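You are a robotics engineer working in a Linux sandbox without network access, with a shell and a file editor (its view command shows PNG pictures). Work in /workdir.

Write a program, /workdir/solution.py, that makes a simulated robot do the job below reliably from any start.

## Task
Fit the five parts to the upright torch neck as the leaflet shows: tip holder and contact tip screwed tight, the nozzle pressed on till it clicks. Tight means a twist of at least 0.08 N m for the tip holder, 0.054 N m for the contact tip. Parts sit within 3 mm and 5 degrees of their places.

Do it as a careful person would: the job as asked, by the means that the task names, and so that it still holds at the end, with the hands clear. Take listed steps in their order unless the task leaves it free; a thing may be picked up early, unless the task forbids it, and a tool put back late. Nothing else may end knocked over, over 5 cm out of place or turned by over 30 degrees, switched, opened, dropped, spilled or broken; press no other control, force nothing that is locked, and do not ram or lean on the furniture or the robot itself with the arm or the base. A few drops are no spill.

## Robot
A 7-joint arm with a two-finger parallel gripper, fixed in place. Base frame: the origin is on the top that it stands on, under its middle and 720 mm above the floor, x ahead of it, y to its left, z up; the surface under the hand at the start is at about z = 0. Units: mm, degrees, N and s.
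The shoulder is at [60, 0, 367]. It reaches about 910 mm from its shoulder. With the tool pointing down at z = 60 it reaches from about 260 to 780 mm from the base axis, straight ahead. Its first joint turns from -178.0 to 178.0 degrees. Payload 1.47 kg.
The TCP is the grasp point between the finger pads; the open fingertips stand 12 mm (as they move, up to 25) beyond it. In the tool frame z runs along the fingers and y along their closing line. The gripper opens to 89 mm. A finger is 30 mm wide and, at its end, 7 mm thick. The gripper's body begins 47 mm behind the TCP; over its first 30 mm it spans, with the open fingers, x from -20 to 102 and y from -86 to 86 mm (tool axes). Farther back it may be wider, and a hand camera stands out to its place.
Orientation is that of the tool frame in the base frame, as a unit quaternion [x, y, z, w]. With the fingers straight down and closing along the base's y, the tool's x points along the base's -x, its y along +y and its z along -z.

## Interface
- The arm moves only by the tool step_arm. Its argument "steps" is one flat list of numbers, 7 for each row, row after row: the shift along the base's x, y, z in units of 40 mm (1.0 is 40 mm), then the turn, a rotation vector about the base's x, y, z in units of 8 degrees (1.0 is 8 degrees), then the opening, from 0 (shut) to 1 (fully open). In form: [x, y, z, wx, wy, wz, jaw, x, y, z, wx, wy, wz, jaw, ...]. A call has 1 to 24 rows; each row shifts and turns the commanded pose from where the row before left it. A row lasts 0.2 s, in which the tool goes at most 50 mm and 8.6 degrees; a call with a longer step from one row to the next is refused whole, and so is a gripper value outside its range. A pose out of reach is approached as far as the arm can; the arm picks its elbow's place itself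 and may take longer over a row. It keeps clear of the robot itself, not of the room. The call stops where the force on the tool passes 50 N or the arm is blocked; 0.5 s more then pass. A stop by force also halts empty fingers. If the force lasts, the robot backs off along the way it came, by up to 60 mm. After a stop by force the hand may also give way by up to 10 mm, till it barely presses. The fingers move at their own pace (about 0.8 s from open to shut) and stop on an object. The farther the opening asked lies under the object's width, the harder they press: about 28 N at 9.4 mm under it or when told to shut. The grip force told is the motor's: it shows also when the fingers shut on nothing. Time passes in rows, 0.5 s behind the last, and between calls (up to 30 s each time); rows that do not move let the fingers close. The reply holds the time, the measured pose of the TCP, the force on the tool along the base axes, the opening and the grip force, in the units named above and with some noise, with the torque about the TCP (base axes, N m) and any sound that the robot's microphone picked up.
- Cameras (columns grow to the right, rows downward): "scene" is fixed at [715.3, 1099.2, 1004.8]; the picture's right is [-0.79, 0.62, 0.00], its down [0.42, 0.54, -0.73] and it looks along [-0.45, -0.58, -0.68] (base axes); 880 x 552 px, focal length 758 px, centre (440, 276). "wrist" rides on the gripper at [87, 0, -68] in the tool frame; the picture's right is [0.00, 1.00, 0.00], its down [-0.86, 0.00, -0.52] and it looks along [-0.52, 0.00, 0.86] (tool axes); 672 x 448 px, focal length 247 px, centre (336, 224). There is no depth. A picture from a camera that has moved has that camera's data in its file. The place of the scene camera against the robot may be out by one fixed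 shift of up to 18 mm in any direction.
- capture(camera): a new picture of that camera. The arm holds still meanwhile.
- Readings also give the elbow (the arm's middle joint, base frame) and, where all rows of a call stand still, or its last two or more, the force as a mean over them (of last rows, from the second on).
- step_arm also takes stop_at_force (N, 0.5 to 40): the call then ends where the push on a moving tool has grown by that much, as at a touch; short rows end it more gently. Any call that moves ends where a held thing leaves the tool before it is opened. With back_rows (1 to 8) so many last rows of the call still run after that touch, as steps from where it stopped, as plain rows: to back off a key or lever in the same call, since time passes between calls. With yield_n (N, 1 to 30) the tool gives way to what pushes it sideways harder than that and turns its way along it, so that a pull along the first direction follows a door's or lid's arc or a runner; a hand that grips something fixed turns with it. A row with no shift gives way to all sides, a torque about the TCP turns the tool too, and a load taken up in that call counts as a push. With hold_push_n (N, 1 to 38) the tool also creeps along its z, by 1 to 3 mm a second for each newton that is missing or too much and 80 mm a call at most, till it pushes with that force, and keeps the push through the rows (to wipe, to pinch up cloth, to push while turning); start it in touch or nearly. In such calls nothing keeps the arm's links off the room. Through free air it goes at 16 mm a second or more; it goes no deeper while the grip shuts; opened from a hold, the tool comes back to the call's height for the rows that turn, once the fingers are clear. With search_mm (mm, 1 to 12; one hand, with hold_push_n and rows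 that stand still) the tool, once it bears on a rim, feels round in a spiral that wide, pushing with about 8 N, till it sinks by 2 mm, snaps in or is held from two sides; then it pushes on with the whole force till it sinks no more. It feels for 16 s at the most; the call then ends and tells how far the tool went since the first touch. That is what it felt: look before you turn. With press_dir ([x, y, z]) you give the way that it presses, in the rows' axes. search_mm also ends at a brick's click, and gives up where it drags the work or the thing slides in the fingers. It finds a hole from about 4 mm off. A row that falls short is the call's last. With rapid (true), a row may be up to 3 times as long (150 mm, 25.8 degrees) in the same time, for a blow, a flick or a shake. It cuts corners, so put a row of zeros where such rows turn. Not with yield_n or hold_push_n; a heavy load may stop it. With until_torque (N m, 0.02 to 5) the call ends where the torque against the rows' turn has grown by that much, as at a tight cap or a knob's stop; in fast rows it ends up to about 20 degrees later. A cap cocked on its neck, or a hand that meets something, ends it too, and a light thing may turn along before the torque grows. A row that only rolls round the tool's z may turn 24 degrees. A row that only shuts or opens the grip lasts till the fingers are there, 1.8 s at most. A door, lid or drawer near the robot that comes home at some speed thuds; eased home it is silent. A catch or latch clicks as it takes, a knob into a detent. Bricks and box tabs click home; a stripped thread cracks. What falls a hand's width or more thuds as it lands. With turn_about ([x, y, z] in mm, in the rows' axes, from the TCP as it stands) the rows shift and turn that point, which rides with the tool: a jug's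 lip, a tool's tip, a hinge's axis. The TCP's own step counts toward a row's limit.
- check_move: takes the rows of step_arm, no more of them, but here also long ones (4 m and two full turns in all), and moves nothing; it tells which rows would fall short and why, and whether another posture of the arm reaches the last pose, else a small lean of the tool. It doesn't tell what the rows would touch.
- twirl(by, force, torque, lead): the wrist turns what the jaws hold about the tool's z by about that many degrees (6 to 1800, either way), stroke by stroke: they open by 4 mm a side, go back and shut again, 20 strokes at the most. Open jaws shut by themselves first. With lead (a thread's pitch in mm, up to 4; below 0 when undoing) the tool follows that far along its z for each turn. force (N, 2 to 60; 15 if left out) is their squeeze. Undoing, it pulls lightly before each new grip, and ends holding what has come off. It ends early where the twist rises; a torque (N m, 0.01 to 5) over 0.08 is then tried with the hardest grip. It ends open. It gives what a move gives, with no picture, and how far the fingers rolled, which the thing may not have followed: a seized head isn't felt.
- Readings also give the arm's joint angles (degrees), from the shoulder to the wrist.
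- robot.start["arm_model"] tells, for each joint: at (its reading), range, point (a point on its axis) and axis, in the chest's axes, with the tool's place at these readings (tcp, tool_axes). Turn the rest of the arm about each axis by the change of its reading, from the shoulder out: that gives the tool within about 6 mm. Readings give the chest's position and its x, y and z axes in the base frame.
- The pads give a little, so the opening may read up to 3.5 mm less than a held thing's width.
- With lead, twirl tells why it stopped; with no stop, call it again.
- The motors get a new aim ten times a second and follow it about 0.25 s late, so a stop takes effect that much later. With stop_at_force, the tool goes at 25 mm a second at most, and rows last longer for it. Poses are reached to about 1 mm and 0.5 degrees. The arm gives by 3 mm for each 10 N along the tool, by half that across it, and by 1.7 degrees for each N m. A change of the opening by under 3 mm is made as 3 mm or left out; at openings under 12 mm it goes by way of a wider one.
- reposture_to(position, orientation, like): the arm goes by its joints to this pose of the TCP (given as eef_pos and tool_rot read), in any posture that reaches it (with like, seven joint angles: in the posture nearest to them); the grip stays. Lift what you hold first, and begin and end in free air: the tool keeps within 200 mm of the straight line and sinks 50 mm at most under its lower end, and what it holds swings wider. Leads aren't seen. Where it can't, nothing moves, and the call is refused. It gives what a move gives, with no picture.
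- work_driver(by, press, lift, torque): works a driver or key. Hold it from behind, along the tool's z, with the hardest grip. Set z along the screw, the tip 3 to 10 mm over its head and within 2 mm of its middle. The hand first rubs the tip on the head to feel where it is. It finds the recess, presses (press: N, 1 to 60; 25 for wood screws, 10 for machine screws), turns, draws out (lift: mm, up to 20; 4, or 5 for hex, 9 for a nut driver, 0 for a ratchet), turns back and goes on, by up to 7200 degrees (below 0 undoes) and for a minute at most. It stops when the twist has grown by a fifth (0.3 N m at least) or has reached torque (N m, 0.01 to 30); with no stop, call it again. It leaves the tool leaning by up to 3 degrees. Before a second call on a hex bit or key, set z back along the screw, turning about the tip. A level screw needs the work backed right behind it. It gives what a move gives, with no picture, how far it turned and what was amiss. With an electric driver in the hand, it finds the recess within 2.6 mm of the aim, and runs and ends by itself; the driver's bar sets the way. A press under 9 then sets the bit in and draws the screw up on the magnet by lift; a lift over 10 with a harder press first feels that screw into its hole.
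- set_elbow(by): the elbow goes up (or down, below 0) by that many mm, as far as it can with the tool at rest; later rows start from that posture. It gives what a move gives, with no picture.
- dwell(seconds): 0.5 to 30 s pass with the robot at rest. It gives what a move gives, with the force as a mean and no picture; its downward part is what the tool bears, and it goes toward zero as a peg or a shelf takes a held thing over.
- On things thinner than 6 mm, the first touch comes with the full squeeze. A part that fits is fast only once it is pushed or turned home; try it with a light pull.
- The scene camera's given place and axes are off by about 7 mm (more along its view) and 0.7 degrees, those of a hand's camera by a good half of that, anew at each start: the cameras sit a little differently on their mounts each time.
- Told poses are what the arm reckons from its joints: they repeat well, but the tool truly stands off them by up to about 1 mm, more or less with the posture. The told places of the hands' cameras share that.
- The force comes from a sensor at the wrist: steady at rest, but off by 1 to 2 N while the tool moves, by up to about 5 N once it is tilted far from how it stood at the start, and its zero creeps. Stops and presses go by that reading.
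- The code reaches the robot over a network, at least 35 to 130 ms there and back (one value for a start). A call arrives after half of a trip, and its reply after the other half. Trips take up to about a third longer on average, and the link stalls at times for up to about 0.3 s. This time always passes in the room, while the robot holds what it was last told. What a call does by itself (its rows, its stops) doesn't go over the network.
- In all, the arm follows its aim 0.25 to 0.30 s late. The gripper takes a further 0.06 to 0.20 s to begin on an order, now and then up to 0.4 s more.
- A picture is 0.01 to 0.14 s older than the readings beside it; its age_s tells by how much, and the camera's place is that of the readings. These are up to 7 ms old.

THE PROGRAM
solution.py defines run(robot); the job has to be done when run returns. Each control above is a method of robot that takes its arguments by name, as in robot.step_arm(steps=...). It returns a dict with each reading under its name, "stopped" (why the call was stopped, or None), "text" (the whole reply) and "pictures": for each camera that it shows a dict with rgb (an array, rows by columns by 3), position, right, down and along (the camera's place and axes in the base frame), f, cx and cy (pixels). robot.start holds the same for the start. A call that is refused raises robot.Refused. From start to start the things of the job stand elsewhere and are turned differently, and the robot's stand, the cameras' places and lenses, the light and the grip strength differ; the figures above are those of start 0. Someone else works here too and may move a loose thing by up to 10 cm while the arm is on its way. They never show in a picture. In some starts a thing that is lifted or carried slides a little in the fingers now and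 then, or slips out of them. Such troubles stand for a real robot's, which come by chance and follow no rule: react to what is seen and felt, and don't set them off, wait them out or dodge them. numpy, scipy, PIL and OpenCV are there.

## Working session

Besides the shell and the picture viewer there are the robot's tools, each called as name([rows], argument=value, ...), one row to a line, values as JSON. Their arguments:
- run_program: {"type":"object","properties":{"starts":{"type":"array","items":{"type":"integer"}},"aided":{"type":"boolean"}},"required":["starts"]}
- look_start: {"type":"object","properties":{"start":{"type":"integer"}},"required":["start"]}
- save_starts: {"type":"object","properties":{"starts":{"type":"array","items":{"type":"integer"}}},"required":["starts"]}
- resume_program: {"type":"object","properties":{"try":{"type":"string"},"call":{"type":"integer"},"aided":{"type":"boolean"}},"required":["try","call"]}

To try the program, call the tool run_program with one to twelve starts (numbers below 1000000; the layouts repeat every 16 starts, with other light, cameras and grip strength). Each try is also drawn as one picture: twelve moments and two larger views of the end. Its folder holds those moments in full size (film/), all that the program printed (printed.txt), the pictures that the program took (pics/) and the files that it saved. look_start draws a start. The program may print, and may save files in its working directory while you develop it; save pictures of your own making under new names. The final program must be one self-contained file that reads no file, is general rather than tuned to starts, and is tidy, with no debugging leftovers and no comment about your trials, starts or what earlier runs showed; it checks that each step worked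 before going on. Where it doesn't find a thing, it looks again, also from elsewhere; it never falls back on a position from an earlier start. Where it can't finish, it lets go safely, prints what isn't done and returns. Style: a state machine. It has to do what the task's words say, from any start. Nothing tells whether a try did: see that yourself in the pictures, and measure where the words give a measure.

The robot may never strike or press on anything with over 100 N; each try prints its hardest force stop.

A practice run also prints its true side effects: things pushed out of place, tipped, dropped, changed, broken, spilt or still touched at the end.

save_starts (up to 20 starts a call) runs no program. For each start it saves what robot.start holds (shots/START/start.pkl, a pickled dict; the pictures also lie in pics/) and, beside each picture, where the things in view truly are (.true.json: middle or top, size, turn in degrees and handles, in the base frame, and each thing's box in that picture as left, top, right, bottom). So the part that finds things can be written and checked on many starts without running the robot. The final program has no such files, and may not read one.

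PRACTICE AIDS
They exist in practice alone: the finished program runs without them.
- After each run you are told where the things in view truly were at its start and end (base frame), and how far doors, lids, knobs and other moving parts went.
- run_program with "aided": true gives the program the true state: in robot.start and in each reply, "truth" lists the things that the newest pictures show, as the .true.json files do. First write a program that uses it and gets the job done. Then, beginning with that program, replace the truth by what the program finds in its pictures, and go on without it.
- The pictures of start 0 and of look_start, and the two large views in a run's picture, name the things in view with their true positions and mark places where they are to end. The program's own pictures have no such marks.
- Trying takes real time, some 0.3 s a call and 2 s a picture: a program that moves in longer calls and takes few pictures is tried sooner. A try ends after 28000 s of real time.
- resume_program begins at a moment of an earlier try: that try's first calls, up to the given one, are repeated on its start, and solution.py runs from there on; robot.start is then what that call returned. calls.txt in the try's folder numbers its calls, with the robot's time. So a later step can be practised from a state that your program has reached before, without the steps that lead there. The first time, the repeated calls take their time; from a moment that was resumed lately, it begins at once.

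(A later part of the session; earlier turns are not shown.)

```bash
cd /workdir; cat dev/src/4_arm.py
```

```text
# ---------------------------------------------------------------- moving the arm

class Arm:
    """The robot's controls, with the commanded pose kept track of."""

    def __init__(self, robot):
        self.robot = robot
        self.opening = FULL_OPENING
        self.take(robot.start, adopt=True)

    def take(self, reply, adopt=False):
        self.reply = reply
        self.position = np.array(reply["eef_pos"], float)
        self.rotation = Rotation.from_quat(reply["tool_rot"]).as_matrix()
        self.joints = np.array(reply["joint angles"], float)
        self.width = reply["grip_width"]
        if adopt or reply["stopped"]:
            self.aim, self.aim_rotation = self.position, self.rotation

    def rows(self, position, rotation=None, step=35.0, rest=1, **options):
        """Commands a straight move; gives the reason where it was stopped."""
        rotation = self.aim_rotation if rotation is None else rotation
        shift, spin = position - self.aim, Rotation.from_matrix(rotation @ self.aim_rotation.T).as_rotvec(degrees=True)
        count = int(np.ceil(max(np.linalg.norm(shift) / step, np.linalg.norm(spin) / 6, 1)))
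        rows = np.zeros((count + rest, 7))
        rows[:count, :6] = np.r_[shift / 40, spin / 8] / count
        rows[:, 6] = self.opening / FULL_OPENING
        self.aim, self.aim_rotation = position, rotation
        for first in range(0, len(rows), 24):
            self.take(self.robot.step_arm(steps=rows[first:first + 24].ravel().tolist(), **options))
            if self.reply["stopped"]:
                return self.reply["stopped"]
        return None

    def line(self, position, rotation=None):
        stopped = self.rows(position, rotation)
        if stopped or np.linalg.norm(self.position - position) > 4:
            raise Setback(f"a move was cut short ({stopped})")

    def rise(self, by):
        self.line(self.aim + by * UP)

    def settle(self, position, rotation=None):
        """Goes to the position and trims off what the arm misses it by."""
        self.line(position, rotation)
        for _ in range(2):
            miss = position - self.position
            if np.linalg.norm(miss[:2]) > 0.35:
                self.line(self.aim + 0.7 * miss)

    def touch(self, shift, step=1.0):
        """Moves by `shift` until something is touched; tells whether it was."""
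        return bool(self.rows(self.aim + shift, step=step, rest=0, stop_at_force=3.0))

    def lower(self, height, step=1.0):
        return self.touch(min(height - self.position[2], 0) * UP, step)

    def jaws(self, opening):
        if opening != self.opening:
            self.opening = opening
            self.rows(self.aim, rest=2)

    def swing(self, joints):
        """Goes to this posture, in shorter legs where the robot finds no way at once; tells whether it got there."""
        position, rotation = (chain[0, 7] for chain in forward(joints[None]))
        try:
            reply = self.robot.reposture_to(position=position.tolist(), like=joints.tolist(),
                                            orientation=Rotation.from_matrix(rotation).as_quat().tolist())
        except self.robot.Refused:
            return abs(joints - self.joints).max() > 25 and self.swing((joints + self.joints) / 2) and self.swing(joints)
        self.aim, self.aim_rotation = position, rotation
        self.take(reply)
        if reply["stopped"]:
            raise Setback(f"a swing was cut short ({reply['stopped']})")
        return True

    def feel_for_hole(self, width):
        rows = [0, 0, 0, 0, 0, 0, self.opening / FULL_OPENING] * 3
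        self.take(self.robot.step_arm(steps=rows, hold_push_n=7.0, search_mm=width), adopt=True)

    def twirl(self, **settings):
        self.take(self.robot.twirl(**settings), adopt=True)
        self.opening = self.width
        return self.reply["stopped"] or ""


class Reach(NamedTuple):
    """A pose of the hand that is fit to be taken, and the posture in which to arrive over it."""
    position: np.ndarray
    rotation: np.ndarray
    opening: float
    approach: float
    joints: np.ndarray


class Planner:
    """Picks poses and paths that the arm reaches without touching anything."""

    def __init__(self, arm, room):
        self.arm, self.room = arm, room
        self.load = np.empty((0, 3))
        self.shunned, self.last_posture = [], arm.joints

    def hand_gaps(self, positions, rotations, opening, off_bench=False):
        points, extra = hand_points(round(opening))
        points, extra = np.r_[points, self.load], np.r_[extra, np.zeros(len(self.load))]
        world = positions[:, None] + points @ rotations.transpose(0, 2, 1)
        over_bench = world[..., 2] if off_bench else np.where(extra > 0, world[..., 2], np.inf)
        return (np.minimum(self.room.distance(world), over_bench) - extra).min(1)

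    def arm_gaps(self, joints):
        middles, radii = arm_balls(joints)
        return (np.minimum(self.room.distance(middles), middles[..., 2]) - radii).min(1)

    def postures(self, positions, rotations, approach):
        """For each pose, the best joint angles at `approach` over it, and their cost (inf where none will do)."""
        seeds = seed_postures(positions, rotations)
        positions, rotations = np.repeat(positions, 5, 0), np.repeat(rotations, 5, 0)
        high, high_reached = inverse(positions + approach * UP, rotations, seeds)
        low, low_reached = inverse(positions, rotations, high)
        gaps = np.minimum(self.arm_gaps(low), self.arm_gaps(high))
        costs = (np.maximum(awkwardness(low), awkwardness(high)) + 0.1 * abs(high - low)[:, [2, 4]].sum(1)
                 + 0.2 * np.maximum(30 - gaps, 0) + 0.005 * abs(high - self.arm.joints).sum(1))
        if len(self.load):
            costs += 0.2 * np.maximum(abs(high[:, 4] - self.arm.joints[4]) - 100, 0)
        for joints in self.shunned:
            costs += 12 * (abs(high - joints).max(1) < 12)
        costs = np.where(low_reached & high_reached & (gaps > 8), costs, np.inf).reshape(-1, 5)
        return high.reshape(-1, 5, 7)[np.arange(len(costs)), costs.argmin(1)], costs.min(1)

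    def choose(self, options, opening, approach, need, limit=np.inf):
        """The best of the (cost, position, rotation) options that leaves the hand `need` mm of room, or None."""
        options, best, lowest = sorted(options, key=lambda option: option[0]), None, limit
        for first in range(0, len(options), 60):
            costs, positions, rotations = map(np.array, zip(*options[first:first + 60]))
            if costs[0] > lowest - 2:
                break
            gaps = np.minimum(*(self.hand_gaps(positions + up * UP, rotations, opening) for up in (0, approach)))
            free = gaps >= need
            if free.any():
                positions, rotations = positions[free], rotations[free]
                joints, effort = self.postures(positions, rotations, approach)
                costs = costs[free] + effort + np.maximum(need + 8 - gaps[free], 0)
                k = costs.argmin()
                if costs[k] < lowest:
                    best, lowest = Reach(positions[k], rotations[k], opening, approach, joints[k]), costs[k]
        return best

    def lifted(self, joints):
        """The posture itself, then others like it with the hand ever higher: straight up, else off the range's rim."""
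        position, rotation = (chain[0, 7] for chain in forward(joints[None]))
        outward = (position - SHOULDER) * [1, 1, 0]
        inset = unit(outward) * np.clip(np.linalg.norm(outward), 400, 600) - outward
        postures = [joints]
        for up in (40, 90, 160, 250):
            lifted, reached = inverse(position + up * UP + np.outer((0, 0.4, 1), inset), np.array([rotation] * 3), [joints] * 3)
            postures += list(lifted[reached][:1])
        return postures

    def tightness(self, route):
        """By how much the route lacks the room it should have (inf where it comes too near a thing)."""
        path = np.concatenate([np.linspace(a, b, 3 + int(abs(b - a).max() / 2.5)) for a, b in zip(route, route[1:])])
        places, frames = forward(path)
        gone = np.r_[0, np.cumsum(np.linalg.norm(np.diff(places[:, 7], axis=0), axis=1))]
        lack = 0.0
        for gaps in (self.arm_gaps(path), self.hand_gaps(places[:, 7], frames[:, 7], self.arm.width, off_bench=True)):
            wanted = np.minimum(gaps[0] + 0.15 * gone, gaps[-1] + 0.15 * (gone[-1] - gone)) - 4
            if (gaps < np.minimum(wanted, min(12, gaps[0] - 4, gaps[-1] - 4))).any():
                return np.inf
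            lack += max((np.minimum(wanted, 35) - gaps).max(), 0)
        return lack

    def travel(self, reach):
        """Brings the hand over the reach by the joints, lifting it at either end as far as needed."""
        self.last_posture = reach.joints
        for least in (0, 2, 4, 6):
            exits, entries = self.lifted(self.arm.joints), self.lifted(reach.joints)
            best, lowest = None, np.inf
            for i, j in sorted(np.ndindex(len(exits), len(entries)), key=sum):
                if least <= i + j < lowest:
                    stops = [exits[i]] * (i > 0) + [entries[j]] * (j > 0) + [reach.joints]
                    cost = i + j + self.tightness([self.arm.joints] + stops)
                    if cost < lowest:
                        best, lowest = stops, cost
            if best and all(map(self.arm.swing, best)):
                return self.arm.line(reach.position + reach.approach * UP, reach.rotation)
        raise Setback("there is no free way for the arm")


# ---------------------------------------------------------------- ways to take and set down a part

ROLL_OVER_TILTS = (-18, 72)


def lowest_finger_point(rotation, opening):
    """The lowest corner of the fingertips from the TCP, whether they are open this far or shut."""
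    corners = np.array(list(itertools.product((-15, 15), (-opening / 2 - 7.5, opening / 2 + 7.5), [25.1]))) @ rotation.T
    return corners[:, 2].min()


def in_hand(pose, position, rotation):
    """The pose in tool axes once the shutting fingers have centred the part."""
    return Pose((pose.centre - position) @ rotation * [1, 0, 1], unit(pose.axis @ rotation * [1, 0, 1]))


def in_room(held, position, rotation):
    return Pose(position + rotation @ held.centre, rotation @ held.axis)


def top_grasps(part, pose):
    position = pose.centre + (part.hold - part.length / 2) * UP
    toward = heading_of(SHOULDER - position)
    return [(abs(offset) / 40, position, tool(round(toward) + offset)) for offset in range(-165, 166, 15)]


def roll_over_grasps(part, pose):
    """Grasps from which a quarter turn of the hand sets the part on its lower end, or lays a standing one down."""
    tilt = ROLL_OVER_TILTS[0]
    if not pose.lying:
        headings, heels = range(0, 360, 15), [part.radius]
    else:
        headings = [heading_of(-pose.axis) + flip for flip in ((0, 180) if part.two_way else (0,))]
        heels = [part.length / 2 - extra for extra in ((12, 6, 18) if part is NOZZLE else (0,))]
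    height = 1.0 if pose.lying else max(1.5, part.length - 50)
    options = []
    for heading, (rank, heel) in itertools.product(headings, enumerate(heels)):
        rotation = tool(heading, tilt)
        setback = 2 * PAD_HALF_WIDTH * np.cos(np.radians(tilt)) + 1.2
        corner = at_height(pose.centre + (heel - setback) * level(heading), height)
        options.append((rank, corner - rotation @ [PAD_HALF_WIDTH, 0, fingertip(2 * part.radius)], rotation))
    return options


def any_grasps(part, pose, opening):
    """All the grasps that hold the part well enough to move it, upright and central ones first."""
    if pose.lying:
        headings, rolls = heading_of(pose.axis) + np.array([0, 180]), (0, -12, 12)
    else:
        headings, rolls = range(0, 360, 15), (0,)
    spine = pose.centre + (np.linspace(*part.grip, 15)[:, None] - part.length / 2) * pose.axis
    span = (part.grip[1] - part.grip[0]) / 15
    lifts = (1, 4, 7.5, 10) if pose.lying else np.array([2, 8]) + max(0, part.length - 55)
    options = []
    for heading, tilt, roll in itertools.product(headings, (0, -15, 15, -30, 30, 45, 60), rolls):
        rotation = tool(heading, tilt, roll)
        upward = np.cross(level(heading), rotation[:, 1])
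        for along, lift in itertools.product(range(-24, 25, 6), lifts):
            position = spine[7] + along * level(heading)
            position = position + upward * (lift - lowest_finger_point(rotation, opening) - position[2]) / upward[2]
            x, _, z = ((spine - position) @ rotation).T
            depth = np.clip(np.min([PAD_HALF_WIDTH - abs(x), 24.5 - z, z + 12], 0), 0, 4)
            if depth.sum() * span >= 18:
                hold = min(depth.sum() * span, 70)
                options.append((abs(tilt) / 8 + abs(roll) / 3 + abs(along) / 12 + (70 - hold) / 5, position, rotation))
    return options
```

```bash
cd /workdir; cat dev/src/5_job.py
```

```text
# ---------------------------------------------------------------- the job

class Job:
    """The state machine: each state does one step, checks it and returns the next state."""
    LOOK_OPENING = 60.0
    SETBACKS_PER_PART = 10
    MOVES_PER_PART = 12

    def __init__(self, robot):
        self.robot = robot
        self.arm, self.room = Arm(robot), Room()
        self.planner = Planner(self.arm, self.room)
        self.mount, self.offset = np.zeros(6), np.zeros(3)
        self.calibrated = False
        self.to_fit = list(PARTS)
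        self.setbacks = self.moves = self.searches = 0
        self.pose = self.held = self.set_down_at = None
        self.leads = []

    @property
    def part(self):
        return self.to_fit[0]

    def run(self):
        state = self.find_torch
        while state:
            try:
                state = state()
            except (Setback, self.robot.Refused) as setback:
                print(f"{self.part.name}: {setback}")
                self.setbacks += 1
                self.planner.shunned.append(self.planner.last_posture)
                state = self.recover if self.setbacks <= self.SETBACKS_PER_PART else self.give_up

    # ------------------------------------------------------------ looking

    def look(self):
        """A wrist picture in which the hand is masked."""
        view = View(self.robot.capture(camera="wrist")["pictures"]["wrist"])
        view.correct(self.mount, self.offset)
        view.offset = view.told_place - self.arm.position - self.arm.rotation @ CAMERA_PLACE
        view.hide([self.arm.position + box_points(box, 100) @ self.arm.rotation.T
                   for box in finger_boxes(self.arm.width) + [PALM]])
        return view

    def look_at_bench(self):
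        view = self.look()
        view.hide(self.room.fixed_solids() + self.room.torch_solids())
        self.room.carve(view)
        return view

    def tour(self, centre, height, back, look, twist=0):
        """Pictures from four sides of a place."""
        self.arm.jaws(self.LOOK_OPENING)
        toward, views = heading_of(SHOULDER - centre), []
        for offset in np.array([-135, -45, 45, 135]) * (1 if self.arm.joints[6] > 0 else -1) + twist:
            heading = toward + offset
            options = [(up / 20, at_height(centre, height + up) - back * level(heading), tool(heading))
                       for up in (0, 50, 100)]
            reach = self.planner.choose(options, self.LOOK_OPENING, approach=0, need=22)
            if reach:
                self.planner.travel(reach)
                views.append(look())
        return views

    def viewpoint(self, pose, avoid=None):
        """A reach from which the camera has a close, free view of the pose."""
        options = []
        for heading, height, ahead in itertools.product(range(0, 360, 20), (0, 40, 90, 160), (0, 45, 90, -40)):
            if avoid is None or level(heading) @ avoid < 0.5:
                position = at_height(pose.centre, max(80, 2 * pose.centre[2] + 45) + height) + ahead * level(heading)
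                options.append((height / 10 + abs(ahead) / 15, position, tool(heading)))
        cameras = np.array([position + rotation @ CAMERA_PLACE for _, position, rotation in options])
        sight = self.room.distance(np.linspace(cameras, pose.centre + 0.35 * (cameras - pose.centre), 8)).min(0)
        options = [(cost + max(25 - gap, 0), *rest) for (cost, *rest), gap in zip(options, sight)]
        return self.planner.choose(options, self.LOOK_OPENING, approach=0, need=15)

    # ------------------------------------------------------------ states: getting to know the place

    def find_torch(self):
        for way in (None, 0, 55, -55):
            if way is not None:
                position = at_height(SHOULDER + 450 * level(way), 380)
                reach = self.planner.choose([(0, position, tool(way + 180))], FULL_OPENING, approach=0, need=20)
                if reach is None:
                    continue
                self.planner.travel(reach)
            for camera in ("scene", "wrist"):
                score, place = spot_neck(View(self.robot.capture(camera=camera)["pictures"][camera]))
                if score > 0.5:
                    self.room.neck = place
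                    return self.measure_room
        raise Setback("the torch neck is not to be seen")

    def measure_room(self):
        room = self.room
        high = self.tour(room.neck, 335, 60, self.look)
        places = [place for score, place in map(spot_neck, high) if score > 0.4]
        if len(places) < 2:
            raise Setback("the torch neck is not where it seemed to be")
        room.neck = np.median(places, 0)
        room.plate, room.leaflet = fit_plate(high, room.neck), fit_leaflet(high, room.neck)
        if room.leaflet is None:
            raise Setback("the leaflet is not to be seen")
        low = self.tour(room.neck, 165, 0, self.look)
        if len(low) < 4:
            raise Setback("the torch neck cannot be seen from all sides")
        self.offset = np.mean([view.offset for view in low], 0) * [1, 1, 0]
        self.mount = calibrate(high + low, room.neck, self.offset)
        neck = NECK.standing(room.neck, NECK.home)
        neck = NECK.standing(np.mean([match(view, NECK, [neck], 8)[1].centre for view in low], 0), NECK.home)
        neck, misfit = refine(low, NECK, neck, [[3, 0, 0, 0, 0, 0], [0, 3, 0, 0, 0, 0], [0, 0, 1, 0, 0, 0]])
        if misfit > 0.7:
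            raise Setback("the torch neck's outline does not fit")
        room.neck = at_height(neck.centre, 0)
        room.plate = fit_plate(high + low, room.neck)
        room.leaflet = fit_leaflet(high, room.neck)
        self.calibrated = True
        return self.search

    def search(self):
        """Maps the bench afresh and lists where the part may be; each failure widens the search."""
        room = self.room
        room.filled = None
        views = self.tour(room.neck, 250, 50, self.look, twist=(0, 25, -25)[self.searches % 3])
        if self.searches:
            way = heading_of(room.neck - SHOULDER) + (90, -90, 0, 180)[(self.searches - 1) % 4]
            views += self.tour(room.neck + 170 * level(way), 300, 0, self.look)
        room.forget_loose_things()
        for view in views:
            view.hide(room.fixed_solids() + room.torch_solids())
            room.carve(view)
        self.searches += 1
        self.leads = [pose for score, pose in room.candidates(self.part, views)[:3] if score > 0.3]
        return self.inspect

    def inspect(self):
        """Looks closely at the next lead, if need be from several sides, to learn just how the part lies."""
        if not self.leads:
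            raise Setback("not found")
        pose, seen_from = self.leads.pop(0), None
        self.arm.jaws(self.LOOK_OPENING)
        for _ in range(3):
            reach = self.viewpoint(pose, seen_from)
            if reach is None:
                break
            self.planner.travel(reach)
            score, pose, sureness = self.room.identify(self.look_at_bench(), self.part, pose.centre, 25)
            if score < 0.35:
                break
            if score > 0.6 and sureness >= 1:
                self.pose, self.leads, self.searches = pose, [], 0
                self.room.leave_out(self.part, pose)
                return self.take
            seen_from = -reach.rotation[:, 0]
        return self.inspect

    # ------------------------------------------------------------ states: getting the part upright in the hand

    def take(self):
        """Takes the part to fit it if it stands, else to stand it up, else to move it to where there is room."""
        part, pose, planner = self.part, self.pose, self.planner
        self.moves += 1
        if self.moves > self.MOVES_PER_PART:
            return self.give_up
        openings = 2 * part.radius + np.array([18, 12, 7])
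        on_bench = not self.room.touches_plate(part, pose)
        if on_bench:
            grasps = top_grasps(part, pose) if pose.upright else roll_over_grasps(part, pose)
            for opening in openings[:2]:
                reach = planner.choose(grasps, opening, approach=45 + 25 * (part is NOZZLE and not pose.lying),
                                       need=3, limit=25)
                if reach:
                    self.grasp(reach)
                    return self.carry_to_torch if pose.upright else self.roll_over
        for opening, need in zip(openings, (4, 2.5, 1.5)):
            reach = planner.choose(any_grasps(part, pose, opening), opening, approach=50, need=need)
            if reach:
                self.grasp(reach)
                return self.move_aside
        raise Setback("there is no way to take hold of it")

    def grasp(self, reach):
        arm, part, room = self.arm, self.part, self.room
        self.planner.travel(reach)
        arm.jaws(reach.opening)
        view, was = self.look_at_bench(), self.pose
        turns = (0, -4, 4, -8, 8) if was.lying else (0,)
        score, pose = match(view, part, [Pose(was.centre, turn(angle * UP) @ was.axis) for angle in turns], 14)
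        if score < 0.45:
            raise Setback("it is no longer where it was")
        pose, _ = room.fit(view, part, pose)
        swivel = turn((heading_of(pose.axis) - heading_of(was.axis)) * was.lying * UP)
        position = at_height(pose.centre + swivel @ (reach.position - was.centre), reach.position[2])
        rotation = swivel @ reach.rotation
        if self.planner.hand_gaps(position[None], rotation[None], reach.opening)[0] < 0.5:
            raise Setback("it has shifted toward something else")

        arm.settle(position + reach.approach * UP, rotation)
        blocked = arm.lower(position[2] + 7, step=2.5)
        if not blocked:
            blocked = arm.lower(position[2] - 2 * pose.lying, step=0.8)
        if blocked and arm.position[2] > position[2] + 2.5:
            raise Setback("the fingers met something on the way down")
        if blocked:
            arm.rise(0.5 + fingertip(2 * part.radius) - fingertip(reach.opening))
        arm.jaws(0.0)
        self.check_grip()
        self.held = in_hand(pose, arm.position, arm.rotation)
        self.planner.load = np.concatenate(part.solids(self.held, 8))
        self.taken_view = self.look()
        arm.rise(reach.approach)
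        self.check_grip()

    def check_grip(self):
        if not -4 < self.arm.width - 2 * self.part.radius < 2:
            raise Setback(f"it is not in the fingers, which are {self.arm.width} mm apart")

    def free_places(self):
        """Places on the bench with room round them, and a cost for each."""
        room = self.room
        inland = cv2.distanceTransform(room.bench_area().view(np.uint8), cv2.DIST_L2, 5)[::14, ::14] * room.CELL
        places = room.cells[::14, ::14][inland > 70]
        gaps, headroom = room.distance(places + 3 * UP), room.distance(places + 160 * UP)
        out = np.linalg.norm((places - SHOULDER)[:, :2], axis=1)
        costs = (np.linalg.norm((places - self.arm.position)[:, :2], axis=1) / 60 + np.maximum(75 - gaps, 0) / 5
                 + np.maximum(130 - headroom, 0) / 10 + np.maximum(170 - inland[inland > 70], 0) / 15
                 + np.maximum(abs(out - 490) - 70, 0) / 15)
        return [(cost, place) for cost, place, fit in zip(costs, places, (gaps > 30) & (out > 330) & (out < 680)) if fit]

    def resting_position(self, place, rotation):
        """Where the TCP is when the held part, its middle over the place, touches the bench."""
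        return at_height(place - rotation @ self.held.centre, -(self.planner.load @ rotation[2]).min())

    def roll_over(self):
        options = []
        for cost, place in self.free_places():
            toward = round(heading_of(SHOULDER - place))
            for offset in (-45, 45, -60, 60, -30, 30):
                rotation = tool(toward + offset, ROLL_OVER_TILTS[1])
                options.append((cost, self.resting_position(place, rotation), rotation))
        return self.set_down(options)

    def move_aside(self):
        """Sets the part down as it was taken, turned so that it is easy to roll over."""
        options, was = [], self.arm.aim_rotation
        for cost, place in self.free_places():
            for angle in range(0, 360, 30):
                rotation = turn(angle * UP) @ was
                facing = (rotation @ self.held.axis) @ unit((place - SHOULDER) * [1, 1, 0])
                options.append((cost + 4 * (1 - facing), self.resting_position(place, rotation), rotation))
        return self.set_down(options)

    def set_down(self, options):
        arm, part = self.arm, self.part
        reach = self.planner.choose(options, 2 * part.radius + 16, approach=45, need=6)
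        if reach is None:
            raise Setback("there is no place to set it down")
        self.planner.travel(reach)
        self.check_grip()
        blocked = arm.lower(reach.position[2] + 8, step=2.5) or arm.lower(reach.position[2] - 8, step=0.6)
        self.check_grip()
        if not blocked or arm.position[2] > reach.position[2] + 9:
            self.room.mark(reach.position, 40, True)
            raise Setback("it did not meet the bench at the bench's height")
        self.leads = [in_room(self.held, arm.position, arm.rotation)]
        self.let_go(reach.opening)
        arm.rise(45 + part.length / 2)
        return self.inspect

    def let_go(self, opening):
        self.arm.jaws(opening)
        self.held, self.planner.load = None, np.empty((0, 3))

    # ------------------------------------------------------------ states: fitting the part

    def over_torch(self, rotation, height):
        """The TCP's position that puts the held part's lower end on the torch's axis at this height."""
        return at_height(self.room.neck, height) - rotation @ self.lower_end()

    def lower_end(self):
        return self.held.centre - self.part.length / 2 * self.held.axis

    def end_height(self):
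        return (self.arm.position + self.arm.rotation @ self.lower_end())[2]

    def carry_to_torch(self):
        toward = round(heading_of(SHOULDER - self.room.neck))
        rotations = [(abs(offset) / 30, tool(toward + offset)) for offset in range(-90, 91, 30)]
        options = [(cost, self.over_torch(rotation, self.room.torch_top + 10), rotation) for cost, rotation in rotations]
        reach = self.planner.choose(options, 2 * self.part.radius, approach=15, need=3)
        if reach is None:
            raise Setback("the hand cannot get over the torch")
        self.planner.travel(reach)
        self.arm.line(reach.position)
        self.check_grip()
        self.over_view = self.look()
        return self.slip_on

    def slip_on(self):
        """Lowers the part onto the torch, feeling for the way in where it meets a rim."""
        arm, part = self.arm, self.part
        rotation = arm.aim_rotation
        for width in (3.0, 5.0, 7.0):
            arm.settle(self.over_torch(rotation, self.room.torch_top + 6), rotation)
            arm.lower(self.over_torch(rotation, part.rim + 3)[2], step=2.5)
            for felt in (False, True):
                if felt:
                    arm.feel_for_hole(width)
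                    self.check_grip()
                arm.lower(self.over_torch(rotation, part.seat - 3)[2], step=0.8)
                self.check_grip()
                if self.end_height() < part.seat + min(2.5, (part.rim - part.seat) / 2):
                    return self.screw if part.pitch else self.press if part is NOZZLE else self.release
            arm.line(at_height(arm.aim, self.over_torch(rotation, self.room.torch_top + 6)[2]))
        raise Setback("it does not go onto the torch")

    def back_off(self):
        """Opens the fingers and lifts them clear of the part on the torch."""
        top = max(self.room.torch_top, self.part.seat + self.part.length)
        self.let_go(2 * self.part.radius + 16)
        self.arm.line(at_height(self.arm.aim, top + 25 + 14))
        self.arm.line(at_height(self.room.neck, top + 25 + 14))

    def release(self):
        self.back_off()
        return self.confirm

    def screw(self):
        arm, part = self.arm, self.part
        for _ in range(4):
            ending = arm.twirl(by=1440, force=20, torque=part.twist, lead=part.pitch)
            self.held, self.planner.load = None, np.empty((0, 3))
            if ending:
                break
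        self.back_off()
        if "torque asked" not in ending:
            raise Setback(f"it did not come tight ({ending})")
        proud = self.feel_top() - part.home - part.length
        arm.rise(15)
        if abs(proud) > 2:
            raise Setback(f"it came tight {proud:.1f} mm off its place")
        return self.confirm

    def feel_top(self):
        """The height of the top of the part on the torch, felt with the shut fingers."""
        arm = self.arm
        arm.jaws(0.0)
        arm.lower(self.part.home + self.part.length + fingertip(0) - 5, step=0.8)
        return arm.position[2] - fingertip(0)

    def press(self):
        """Presses on the nozzle's top with the shut fingers, keeping them on its axis, till it clicks."""
        arm, part = self.arm, self.part
        self.back_off()
        self.feel_top()
        clicked, unloaded = False, arm.reply["ft_force"][2]
        for _ in range(40):
            push = arm.reply["ft_force"][2] - unloaded
            if clicked or push > 46 or arm.position[2] - fingertip(0) < part.home + part.length - 4:
                break
            stray = (self.room.neck - arm.position) * [1, 1, 0]
            stopped = arm.rows(arm.aim + 0.7 * stray - (2.5 if push < 36 else 1.0) * UP, rest=2)
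            clicked = "snap" in arm.reply["text"] or "click" in arm.reply["text"]
            if stopped:
                break
        proud = arm.position[2] - fingertip(0) - part.home - part.length
        arm.rows(arm.position + 2 * UP, step=8)
        arm.line(at_height(self.room.neck, part.home + part.length + 25 + 20))
        if not clicked or abs(proud) > 2:
            raise Setback(f"no click; it stands {proud:.1f} mm proud")
        return self.confirm

    def confirm(self):
        """Sees the part in its place before going on to the next one."""
        part = self.part
        self.arm.jaws(self.LOOK_OPENING)
        view, pose = self.look(), part.standing(self.room.neck, part.home)
        side = np.concatenate([part.circle(pose, height, part.radius) for height in np.linspace(*part.grip, 7)[1:-1]])
        facing = unit((side - pose.centre) * [1, 1, 0]) @ unit((view.place - pose.centre) * [1, 1, 0]) > 0.6
        share = view.share(part.colour, side[facing])
        if share < 0.5:
            raise Setback("it is not to be seen in its place")
        print(f"{part.name}: fitted")
        self.room.torch_top = max(self.room.torch_top, part.home + part.length)
        self.to_fit.pop(0)
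        self.setbacks = self.moves = self.searches = 0
        return self.search if self.to_fit else self.finish

    # ------------------------------------------------------------ states: trouble and the end

    def recover(self):
        """Gets the hand empty and into free air, then starts on the part anew."""
        arm = self.arm
        arm.rows(arm.position, rest=2)
        holding = self.held is not None and arm.width > self.part.radius
        if not holding:
            self.let_go(max(arm.opening, 2 * self.part.radius + 12))
        if self.calibrated:
            near_torch = np.linalg.norm((arm.position - self.room.neck)[:2]) < 40
            clear = self.room.torch_top + 25 + self.part.length + 10 if near_torch else 110
            arm.rows(at_height(arm.aim, max(arm.aim[2], clear)))
        return self.move_aside if holding else self.search if self.calibrated else self.find_torch

    def give_up(self):
        """Sets down what is held, right where the hand is."""
        arm = self.arm
        if self.held is not None:
            arm.lower(10, step=2.5)
            self.let_go(self.LOOK_OPENING)
        print("Not done: " + ", ".join(part.name for part in self.to_fit))
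        return self.finish

    def finish(self):
        self.arm.rows(at_height(self.arm.aim, max(self.arm.aim[2], 300)))
        if not self.to_fit:
            print("All five parts are fitted.")


def run(robot):
    Job(robot).run()
```

```bash
cd /workdir; cat dev/src/9_debug.py; cat dev/build.sh dev/show.sh; cat dev/lg.py; cat dev/p1.py; cat dev/slides.py; cat dev/mock.py; ls runs | tail -30
```

```text
# ======== development hooks ========
import pickle, time, sys, traceback
np.set_printoptions(precision=2, suppress=True, linewidth=220)
_LOG = []; _TXT = []; _OWN = []
import builtins
def print(*a):
    line = ' '.join(str(x) for x in a); _TXT.append(line)
    if not line.startswith(('  ', '==')) and not line.endswith('fitted'): builtins.print(line[:1500])
_STD = ('t','eef_pos','tool_rot','ft_force','moment','grip_width','grip_force','joint angles','elbow','chest position','chest axes',"joints allow a turn about the tool's z of",'mean force')
class _Rec:
    def __init__(s, robot):
        s._r = robot; s.Refused = robot.Refused; s.start = robot.start; s.n = 0; s.truth = {}; s.npic = 0
        s._t(robot.start); _LOG.append(('start', {}, dict(robot.start, pictures=None)))
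    def _t(s, r):
        t = r.get('truth')
        if isinstance(t, dict): t = t.get('things', [])
        for x in t or []:
            if isinstance(x, dict) and 'name' in x: s.truth[x['name']] = x
    def __getattr__(s, name):
        def f(**k):
            s.n += 1
            try: r = getattr(s._r, name)(**k)
            except s.Refused as e:
                _LOG.append((name, k, e if False else ('refused', str(e)))); print(f'   [{s.n}] REFUSED', name, e, np.round(k.get('like', 0))); raise
            s._t(r); rr = dict(r)
            if rr.get('pictures'):
                rr['pictures'] = {c: dict(p, rgb=None) for c, p in rr['pictures'].items()}
            _LOG.append((name, k, rr))
            if name == 'capture':
                s.npic += 1; print(f'   [{s.n}] picture {s.npic}')
            else:
                extra = [x[:70] for x in r['text'].split('\n') if x.split(':')[0] not in _STD and 'force on the tool changed by as much' not in x]
                opt = {a: b for a, b in k.items() if a not in ('steps', 'position', 'orientation', 'like', 'stop_at_force')}
                print(f"   [{s.n}] {name[:4]}{'G' if 'stop_at_force' in k else ''} t{r['t']} {r['eef_pos']} F{r['ft_force']} w{r['grip_width']} q{np.round(r['joint angles']).astype(int).tolist()}".replace(', ', ','),
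                      ('like' + str(np.round(k['like']).astype(int).tolist()).replace(' ', '')) if 'like' in k else '', opt or '', 'TOUCH' if 'as much as was asked' in (r['stopped'] or '') else '', extra or '')
            return r
        return f
def _fmt(x):
    if isinstance(x, Pose): return f'P({x.centre} az{heading_of(x.axis):.1f} el{np.degrees(np.arcsin(np.clip(x.axis[2],-1,1))):.1f})'
    if isinstance(x, Reach): return f'Reach({x.position} z{x.rotation[:,2]} o{x.opening:.0f} q{np.round(x.joints)})'
    if isinstance(x, (tuple, list)): return '(' + ' '.join(_fmt(y) for y in x) + ')'
    if isinstance(x, (float, np.floating)): return f'{x:.2f}'
    return str(x)
def _trace(owner, name, pre=False):
    fn = owner[name] if isinstance(owner, dict) else getattr(owner, name)
    def g(*a, **k):
        if pre:
            j = a[0]; tr = j.robot.truth.get(j.to_fit[0].name) if j.to_fit else None
            print('==', name, j.to_fit[0].name if j.to_fit else '', 'held', _fmt(j.held), 'truth', tr and (tr['centre'], tr['tilt']))
        t = time.process_time(); r = fn(*a, **k)
        if not pre: print('  ', name, _fmt(r), f'{time.process_time()-t:.1f}s')
        return r
    if isinstance(owner, dict): owner[name] = g
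    else: setattr(owner, name, g)
for _n in ('calibrate', 'refine', 'fit_plate', 'fit_leaflet', 'band_contrast'): _trace(globals(), _n)
for _n in ('candidates', 'identify'): _trace(Room, _n)
_trace(Planner, 'choose'); _trace(View, 'share') if False else None
for _n in [n for n in ('find_torch','measure_room','search','inspect','take','roll_over','move_aside','carry_to_torch','slip_on','release','screw','press','confirm','recover','give_up','finish','rescue','reseat','check_hold') if hasattr(Job, n)]: _trace(Job, _n, True)
def run(robot):
    rec = _Rec(robot); job = Job(rec)
    try: job.run()
    except Exception: print('CRASH', traceback.format_exc())
    finally:
        if getattr(robot, 'replay', False) is not True: pickle.dump(_LOG, open('log.pkl', 'wb'))
    print('  END', job.room.neck, job.mount, job.offset, 'cpu', round(time.process_time()), 'left', [p.name for p in job.to_fit])

    open('debug.txt', 'w').write('\n'.join(_TXT) + '\n')
cd /workdir; cat dev/src/[1-5]_*.py > dev/core.py
if [ "$1" = final ]; then cp dev/core.py solution.py; else cat dev/core.py dev/src/9_debug.py > solution.py; fi
python -m py_compile solution.py && wc -l solution.py
# usage: show.sh run  -> condensed log
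grep -v "^   \[[0-9]*\] \(repo\|step \|picture\)\|^   refine\|^   choose\|^   candidates\|^   fit_\|band_con" runs/$1*/debug.txt | sed 's/ q\[[^]]*\]//; s/insulating //; s/contact //; s/gas //; s/tip holder/holder/' | cut -c1-${2:-200}
import sys,pickle,glob,os;sys.path.insert(0,'/workdir/dev')
from core import *
np.set_printoptions(precision=1,suppress=True,linewidth=200)
class Run:
    def __init__(s,name):
        s.dir=glob.glob(f'/workdir/runs/{name}')[0];s.log=pickle.load(open(s.dir+'/log.pkl','rb'))
        files=[f for f in sorted(glob.glob(s.dir+'/pics/*.png'),key=lambda f:int(os.path.basename(f).split('_')[0])) if not os.path.basename(f).startswith('000')]
        caps=[k for k,e in enumerate(s.log) if e[0]=='capture'];s.files=dict(zip(caps,files));s.caps=caps
        import re
        t=open(s.dir+'/debug.txt').read();m=re.search(r'END \[(.*?)\] \[(.*?)\] \[(.*?)\]',t)
        s.neck,s.mount,s.offset=(np.array(x.split(),float) for x in m.groups())
        g=lambda n:(lambda m:np.array(m[-1].split(),float) if m else None)(re.findall(n+r' \[(.*?)\]',t))
        s.plate,s.leaflet=g('fit_plate'),g('fit_leaflet')
    def state(s,k):
        while not isinstance(s.log[k][2],dict) or 'eef_pos' not in s.log[k][2]:k-=1
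        r=s.log[k][2];return np.array(r['eef_pos']),Rotation.from_quat(r['tool_rot']).as_matrix(),r
    def truth(s,k,name):
        while k>=0:
            r=s.log[k][2]
            if isinstance(r,dict):
                t=r.get('truth') or [];t=t.get('things',[]) if isinstance(t,dict) else t
                for x in t:
                    if name in x['name']:return x
            k-=1
    def picture(s,k):
        (c,p),=s.log[k][2]['pictures'].items();return dict(p,rgb=cv2.imread(s.files[k])[...,::-1].copy())
    def view(s,k,hide=True):
        v=View(s.picture(k));v.correct(s.mount,s.offset);p,R,r=s.state(k)
        if hide:v.hide([p+box_points(b,100)@R.T for b in finger_boxes(r['grip_width'])+[PALM]])
        return v
    def room(s):
        r=Room();r.neck,r.plate,r.leaflet=s.neck,s.plate,s.leaflet;return r
    def show(s,name,a,b):
        for k in range(a,b+1):
            n,args,r=s.log[k]
            if n=='capture':print(k,'pic');continue
            if not isinstance(r,dict):continue
            p,R,_=s.state(k);t=s.truth(k,name)
            print(k,n[:4],p,'z',R[:,2].round(2).tolist(),'w',r['grip_width'],r['grip_force'],'| T',t['centre'],t['yaw'],t['tilt'],'inhand',(np.array(t['centre'])-p)@R,(r['stopped'] or '')[:40])
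if __name__=='__main__': Run(sys.argv[1]).show(sys.argv[2],int(sys.argv[3]),int(sys.argv[4]))
from lg import *
from mont import mont
from PIL import Image
def ev(v,col):
    return Image.fromarray((np.stack([v.colours[col],v.colours['bench']*.4,1-v.seen],-1)*255).astype(np.uint8))
def pic(v): return Image.fromarray(v.rgb.astype(np.uint8))
if __name__=='__main__':
    r=Run(sys.argv[1]);V=[r.view(int(k)) for k in sys.argv[3:]]
    mont([pic(v) for v in V]+[ev(v,sys.argv[2]) for v in V],'/workdir/pics/a.png',len(V),None,min(1,2/len(V)))
from lg import *
for d in sorted(glob.glob('/workdir/runs/'+sys.argv[1])):
    try:r=Run(os.path.basename(d))
    except Exception as e: continue
    out=[];cur=None
    for k,(n,a,rep) in enumerate(r.log):
        if n=='capture' or not isinstance(rep,dict) or k==0:continue
        held=rep['grip_force']>10 and rep['grip_width']>5
        p,R,_=r.state(k)
        if held:
            if cur is None:
                near=min(('ring','holder','diffuser','contact','nozzle'),key=lambda x:np.linalg.norm(np.array((r.truth(k,x) or {'centre':[9e9]*3})['centre'])-p));cur=[near,k,[]]
            t=r.truth(k,cur[0]);
            if t['centre'][2]>0:cur[2].append(np.r_[(np.array(t['centre'])-p)@R,t['centre'][2],'stop_at_force' in a or 'hold_push_n' in a])
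        elif cur:
            v=np.array(cur[2]);g=np.argmax(v[1:,4]>0)+1 if (v[1:,4]>0).any() else len(v);v=v[:g];dd=v[-1,:3]-v[0,:3]
            lost='left the tool' in (rep['stopped'] or '') or rep['grip_force']<10 and abs(rep['grip_width']-r.state(k-1)[2]['grip_width'])<3
            out.append(f"{cur[0][:4]}@{cur[1]} z{v[0,2]:.0f}"+(f" SLID{dd.round(0)}" if np.linalg.norm(dd)>2.2 else '')+(' LOST' if lost else ''));cur=None
    print(os.path.basename(d),'; '.join(out))
"""Planning-only mock: truth geometry, kinematic arm."""
import sys,time,pickle,os;sys.path.insert(0,'/workdir/dev')
from core import *
import core
from geo import start,truth
np.set_printoptions(precision=1,suppress=True,linewidth=200)
def layout(i):
    f=f'/workdir/dev/lay{i}.pkl'
    if os.path.exists(f): return pickle.load(open(f,'rb'))
    s=start(i);v=View(s['pictures']['scene']);neck=spot_neck(v)[1];plate=fit_plate([v],neck);neck=at_height(plate,0)
    L=fit_leaflet([v],neck);T=truth(i)
    if 'leaflet' in T:
        c=np.array(T['leaflet']['centre']);h=T['leaflet']['yaw']+90
        if level(h)@(neck-c)<0:h+=180
        L=np.array([c[0],c[1],h])
    r=(neck,plate,L,T,{k:s[k] for k in s if k!='pictures'});pickle.dump(r,open(f,'wb'));return r
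class Bot:
    class Refused(Exception):pass
    def __init__(s,st): s.start=st;s.q=np.array(st['joint angles'],float);s.w=89.;p,f=forward(s.q[None]);s.p,s.R=p[0,7],f[0,7];s.t=0
    def rep(s,stopped=None): return dict(eef_pos=s.p,tool_rot=Rotation.from_matrix(s.R).as_quat(),grip_width=s.w,stopped=stopped,text='',**{'joint angles':s.q})
    def step_arm(s,steps,**k):
        for r in np.reshape(steps,(-1,7)):
            s.p=s.p+r[:3]*40;s.R=turn(r[3:6]*8)@s.R;s.w=r[6]*89 if r[6] else s.w
            if r[:6].any():
                q,ok=inverse(s.p[None],s.R[None],s.q[None]);s.q=q[0]
                if not ok[0] or abs(s.q[6])>175: return s.rep(f'IK {s.p} {s.q}')
        return s.rep()
    def reposture_to(s,position,orientation,like):
        s.p=np.array(position);s.R=Rotation.from_quat(orientation).as_matrix();s.q=np.array(like);return s.rep()
class Mock(Job):
    def setup(s,i,rng=None,verbose=False):
        neck,plate,L,T,_=layout(i);r=s.room;r.neck,r.plate,r.leaflet=neck,plate,L;s.calibrated=True;s.v=verbose;s.hist=[]
        s.true={p.name:Pose(np.array(T[p.name]['centre'],float),UP if T[p.name]['tilt']==0 else level(T[p.name]['yaw']-90)) for p in PARTS}
        front=unit((neck-SHOULDER)*[1,1,0]) if L is None else level(L[2])
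        if rng is not None:
            for p in PARTS:
                for _ in range(50):
                    o=s.true[p.name];c=o.centre+rng.uniform(0,100)*level(rng.uniform(0,360))*(rng.random()<.5)
                    n=Pose(c,o.axis if not o.lying else level(rng.uniform(0,360)))
                    pts=np.concatenate(p.solids(n,8));pts=np.r_[pts,[n.centre]]
                    if r.distance(pts).min()>6 and np.linalg.norm((c-SHOULDER)[:2])<770 and all(np.linalg.norm(c-s.true[x.name].centre)>(p.length+x.length)/2+15 for x in PARTS if x is not p):
                        s.true[p.name]=n;break
        s.paint()
    def paint(s):
        r=s.room;r.forget_loose_things();r.filled[:]=False
        r.filled[:,0:4,0:4]=True
        if not hasattr(s,'far'): s.far=(np.linalg.norm(r.cells-r.neck,axis=2)>400)|(r.distance(r.cells+2*UP)<0)
        r.filled[:,s.far]=True
        for p in s.to_fit:
            o=s.true[p.name]
            for k in np.linspace(-p.length/2+p.radius*.7,p.length/2-p.radius*.7,15) if o.lying else [0]:
                m=np.linalg.norm((r.cells-o.centre-k*o.axis)[...,:2],axis=2)<p.radius+3
                for l,(h,_) in zip(r.filled,r.LAYERS):
                    if h<2*o.centre[2]+4:l[m]=True
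        r.fields=None
    def look(s): return None
    def note(s,*a):
        s.hist.append(a[0])
        if s.v:print('   ',*a)
    def search(s):
        s.room.filled=None;n=len(s.tour(s.room.neck,250,50,lambda:0));s.paint()
        if n<4:s.note(f'tour{n}')
        s.leads=[s.true[s.part.name]];return s.inspect
    def inspect(s):
        s.paint();s.arm.jaws(s.LOOK_OPENING);pose=s.true[s.part.name];reach=s.viewpoint(pose)
        if reach is None: raise Setback('no viewpoint')
        s.planner.travel(reach);s.arm.line(reach.position);s.pose=pose;s.room.leave_out(s.part,pose);return s.take
    def grasp(s,reach):
        s.planner.travel(reach);s.arm.jaws(reach.opening);s.arm.line(reach.position);s.robot.w=2*s.part.radius;s.arm.jaws(0.)
        s.held=in_hand(s.pose,s.arm.position,s.arm.rotation);s.planner.load=np.concatenate(s.part.solids(s.held,8))
        s.note('g','tilt',round(np.degrees(np.arccos(min(1,-reach.rotation[2,2])))),reach.position,reach.opening,s.arm.joints.round(),s.held);s.arm.rise(reach.approach)
    def set_down(s,options):
        part=s.part;reach=s.planner.choose(options,2*part.radius+16,approach=45,need=6)
        if reach is None: raise Setback('no place')
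        s.planner.travel(reach);s.arm.line(reach.position);s.true[part.name]=in_room(s.held,s.arm.position,s.arm.rotation)
        s.note('up' if s.true[part.name].upright else 'aside',s.true[part.name],s.arm.joints.round());s.let_go(reach.opening);s.arm.rise(45+part.length/2);return s.inspect
    def slip_on(s):
        part=s.part;s.arm.line(s.over_torch(s.arm.aim_rotation,part.seat));s.back_off();s.note('OK|',s.arm.joints.round())
        s.room.torch_top=max(s.room.torch_top,part.home+part.length);s.to_fit.pop(0);s.moves=0;return s.search if s.to_fit else None
    def give_up(s): raise Setback('gave up')
    def run(s):
        st=s.search
        while st:
            try: st=st()
            except Setback as e:
                s.note(f'FAIL[{s.part.name} {st.__name__} {e} {s.true[s.part.name].centre} r{np.linalg.norm((s.true[s.part.name].centre-SHOULDER)[:2]):.0f}]')
                if s.v: raise
                s.held=None;s.planner.load=np.empty((0,3));s.to_fit.pop(0);s.moves=0
                s.robot.__init__(s.robot.start);s.arm.take(s.robot.rep(),True);st=s.search if s.to_fit else None
def one(i,seed=None,v=False):
    j=Mock(Bot(layout(i)[4]));j.setup(i,None if seed is None else np.random.default_rng(seed*16+i),v);t=time.time();j.run()
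    return f"{i} {seed} {' '.join(j.hist)} {time.time()-t:.0f}s"
def _one(a):return one(*a)
if __name__=='__main__':
    from multiprocessing import Pool
    seeds=[None] if len(sys.argv)<2 else range(int(sys.argv[1]),int(sys.argv[2]))
    with Pool(2) as P:
        for r in P.imap(_one,[(i,s) for s in seeds for i in range(16)]):
            if seeds==[None] or 'FAIL' in r or r.count('aside')>3:print(r,flush=True)
002_start9
003_start0
004_start0
005_start0
006_start0
007_start0
008_start0
009_start0
010_start0
011_start0
012_start0
013_start0
014_start0
015_start0
016_start0
017_start1
017_start2
017_start3
017_start4
017_start5
017_start6
017_start7
017_start8
018_start2
019_start2
```

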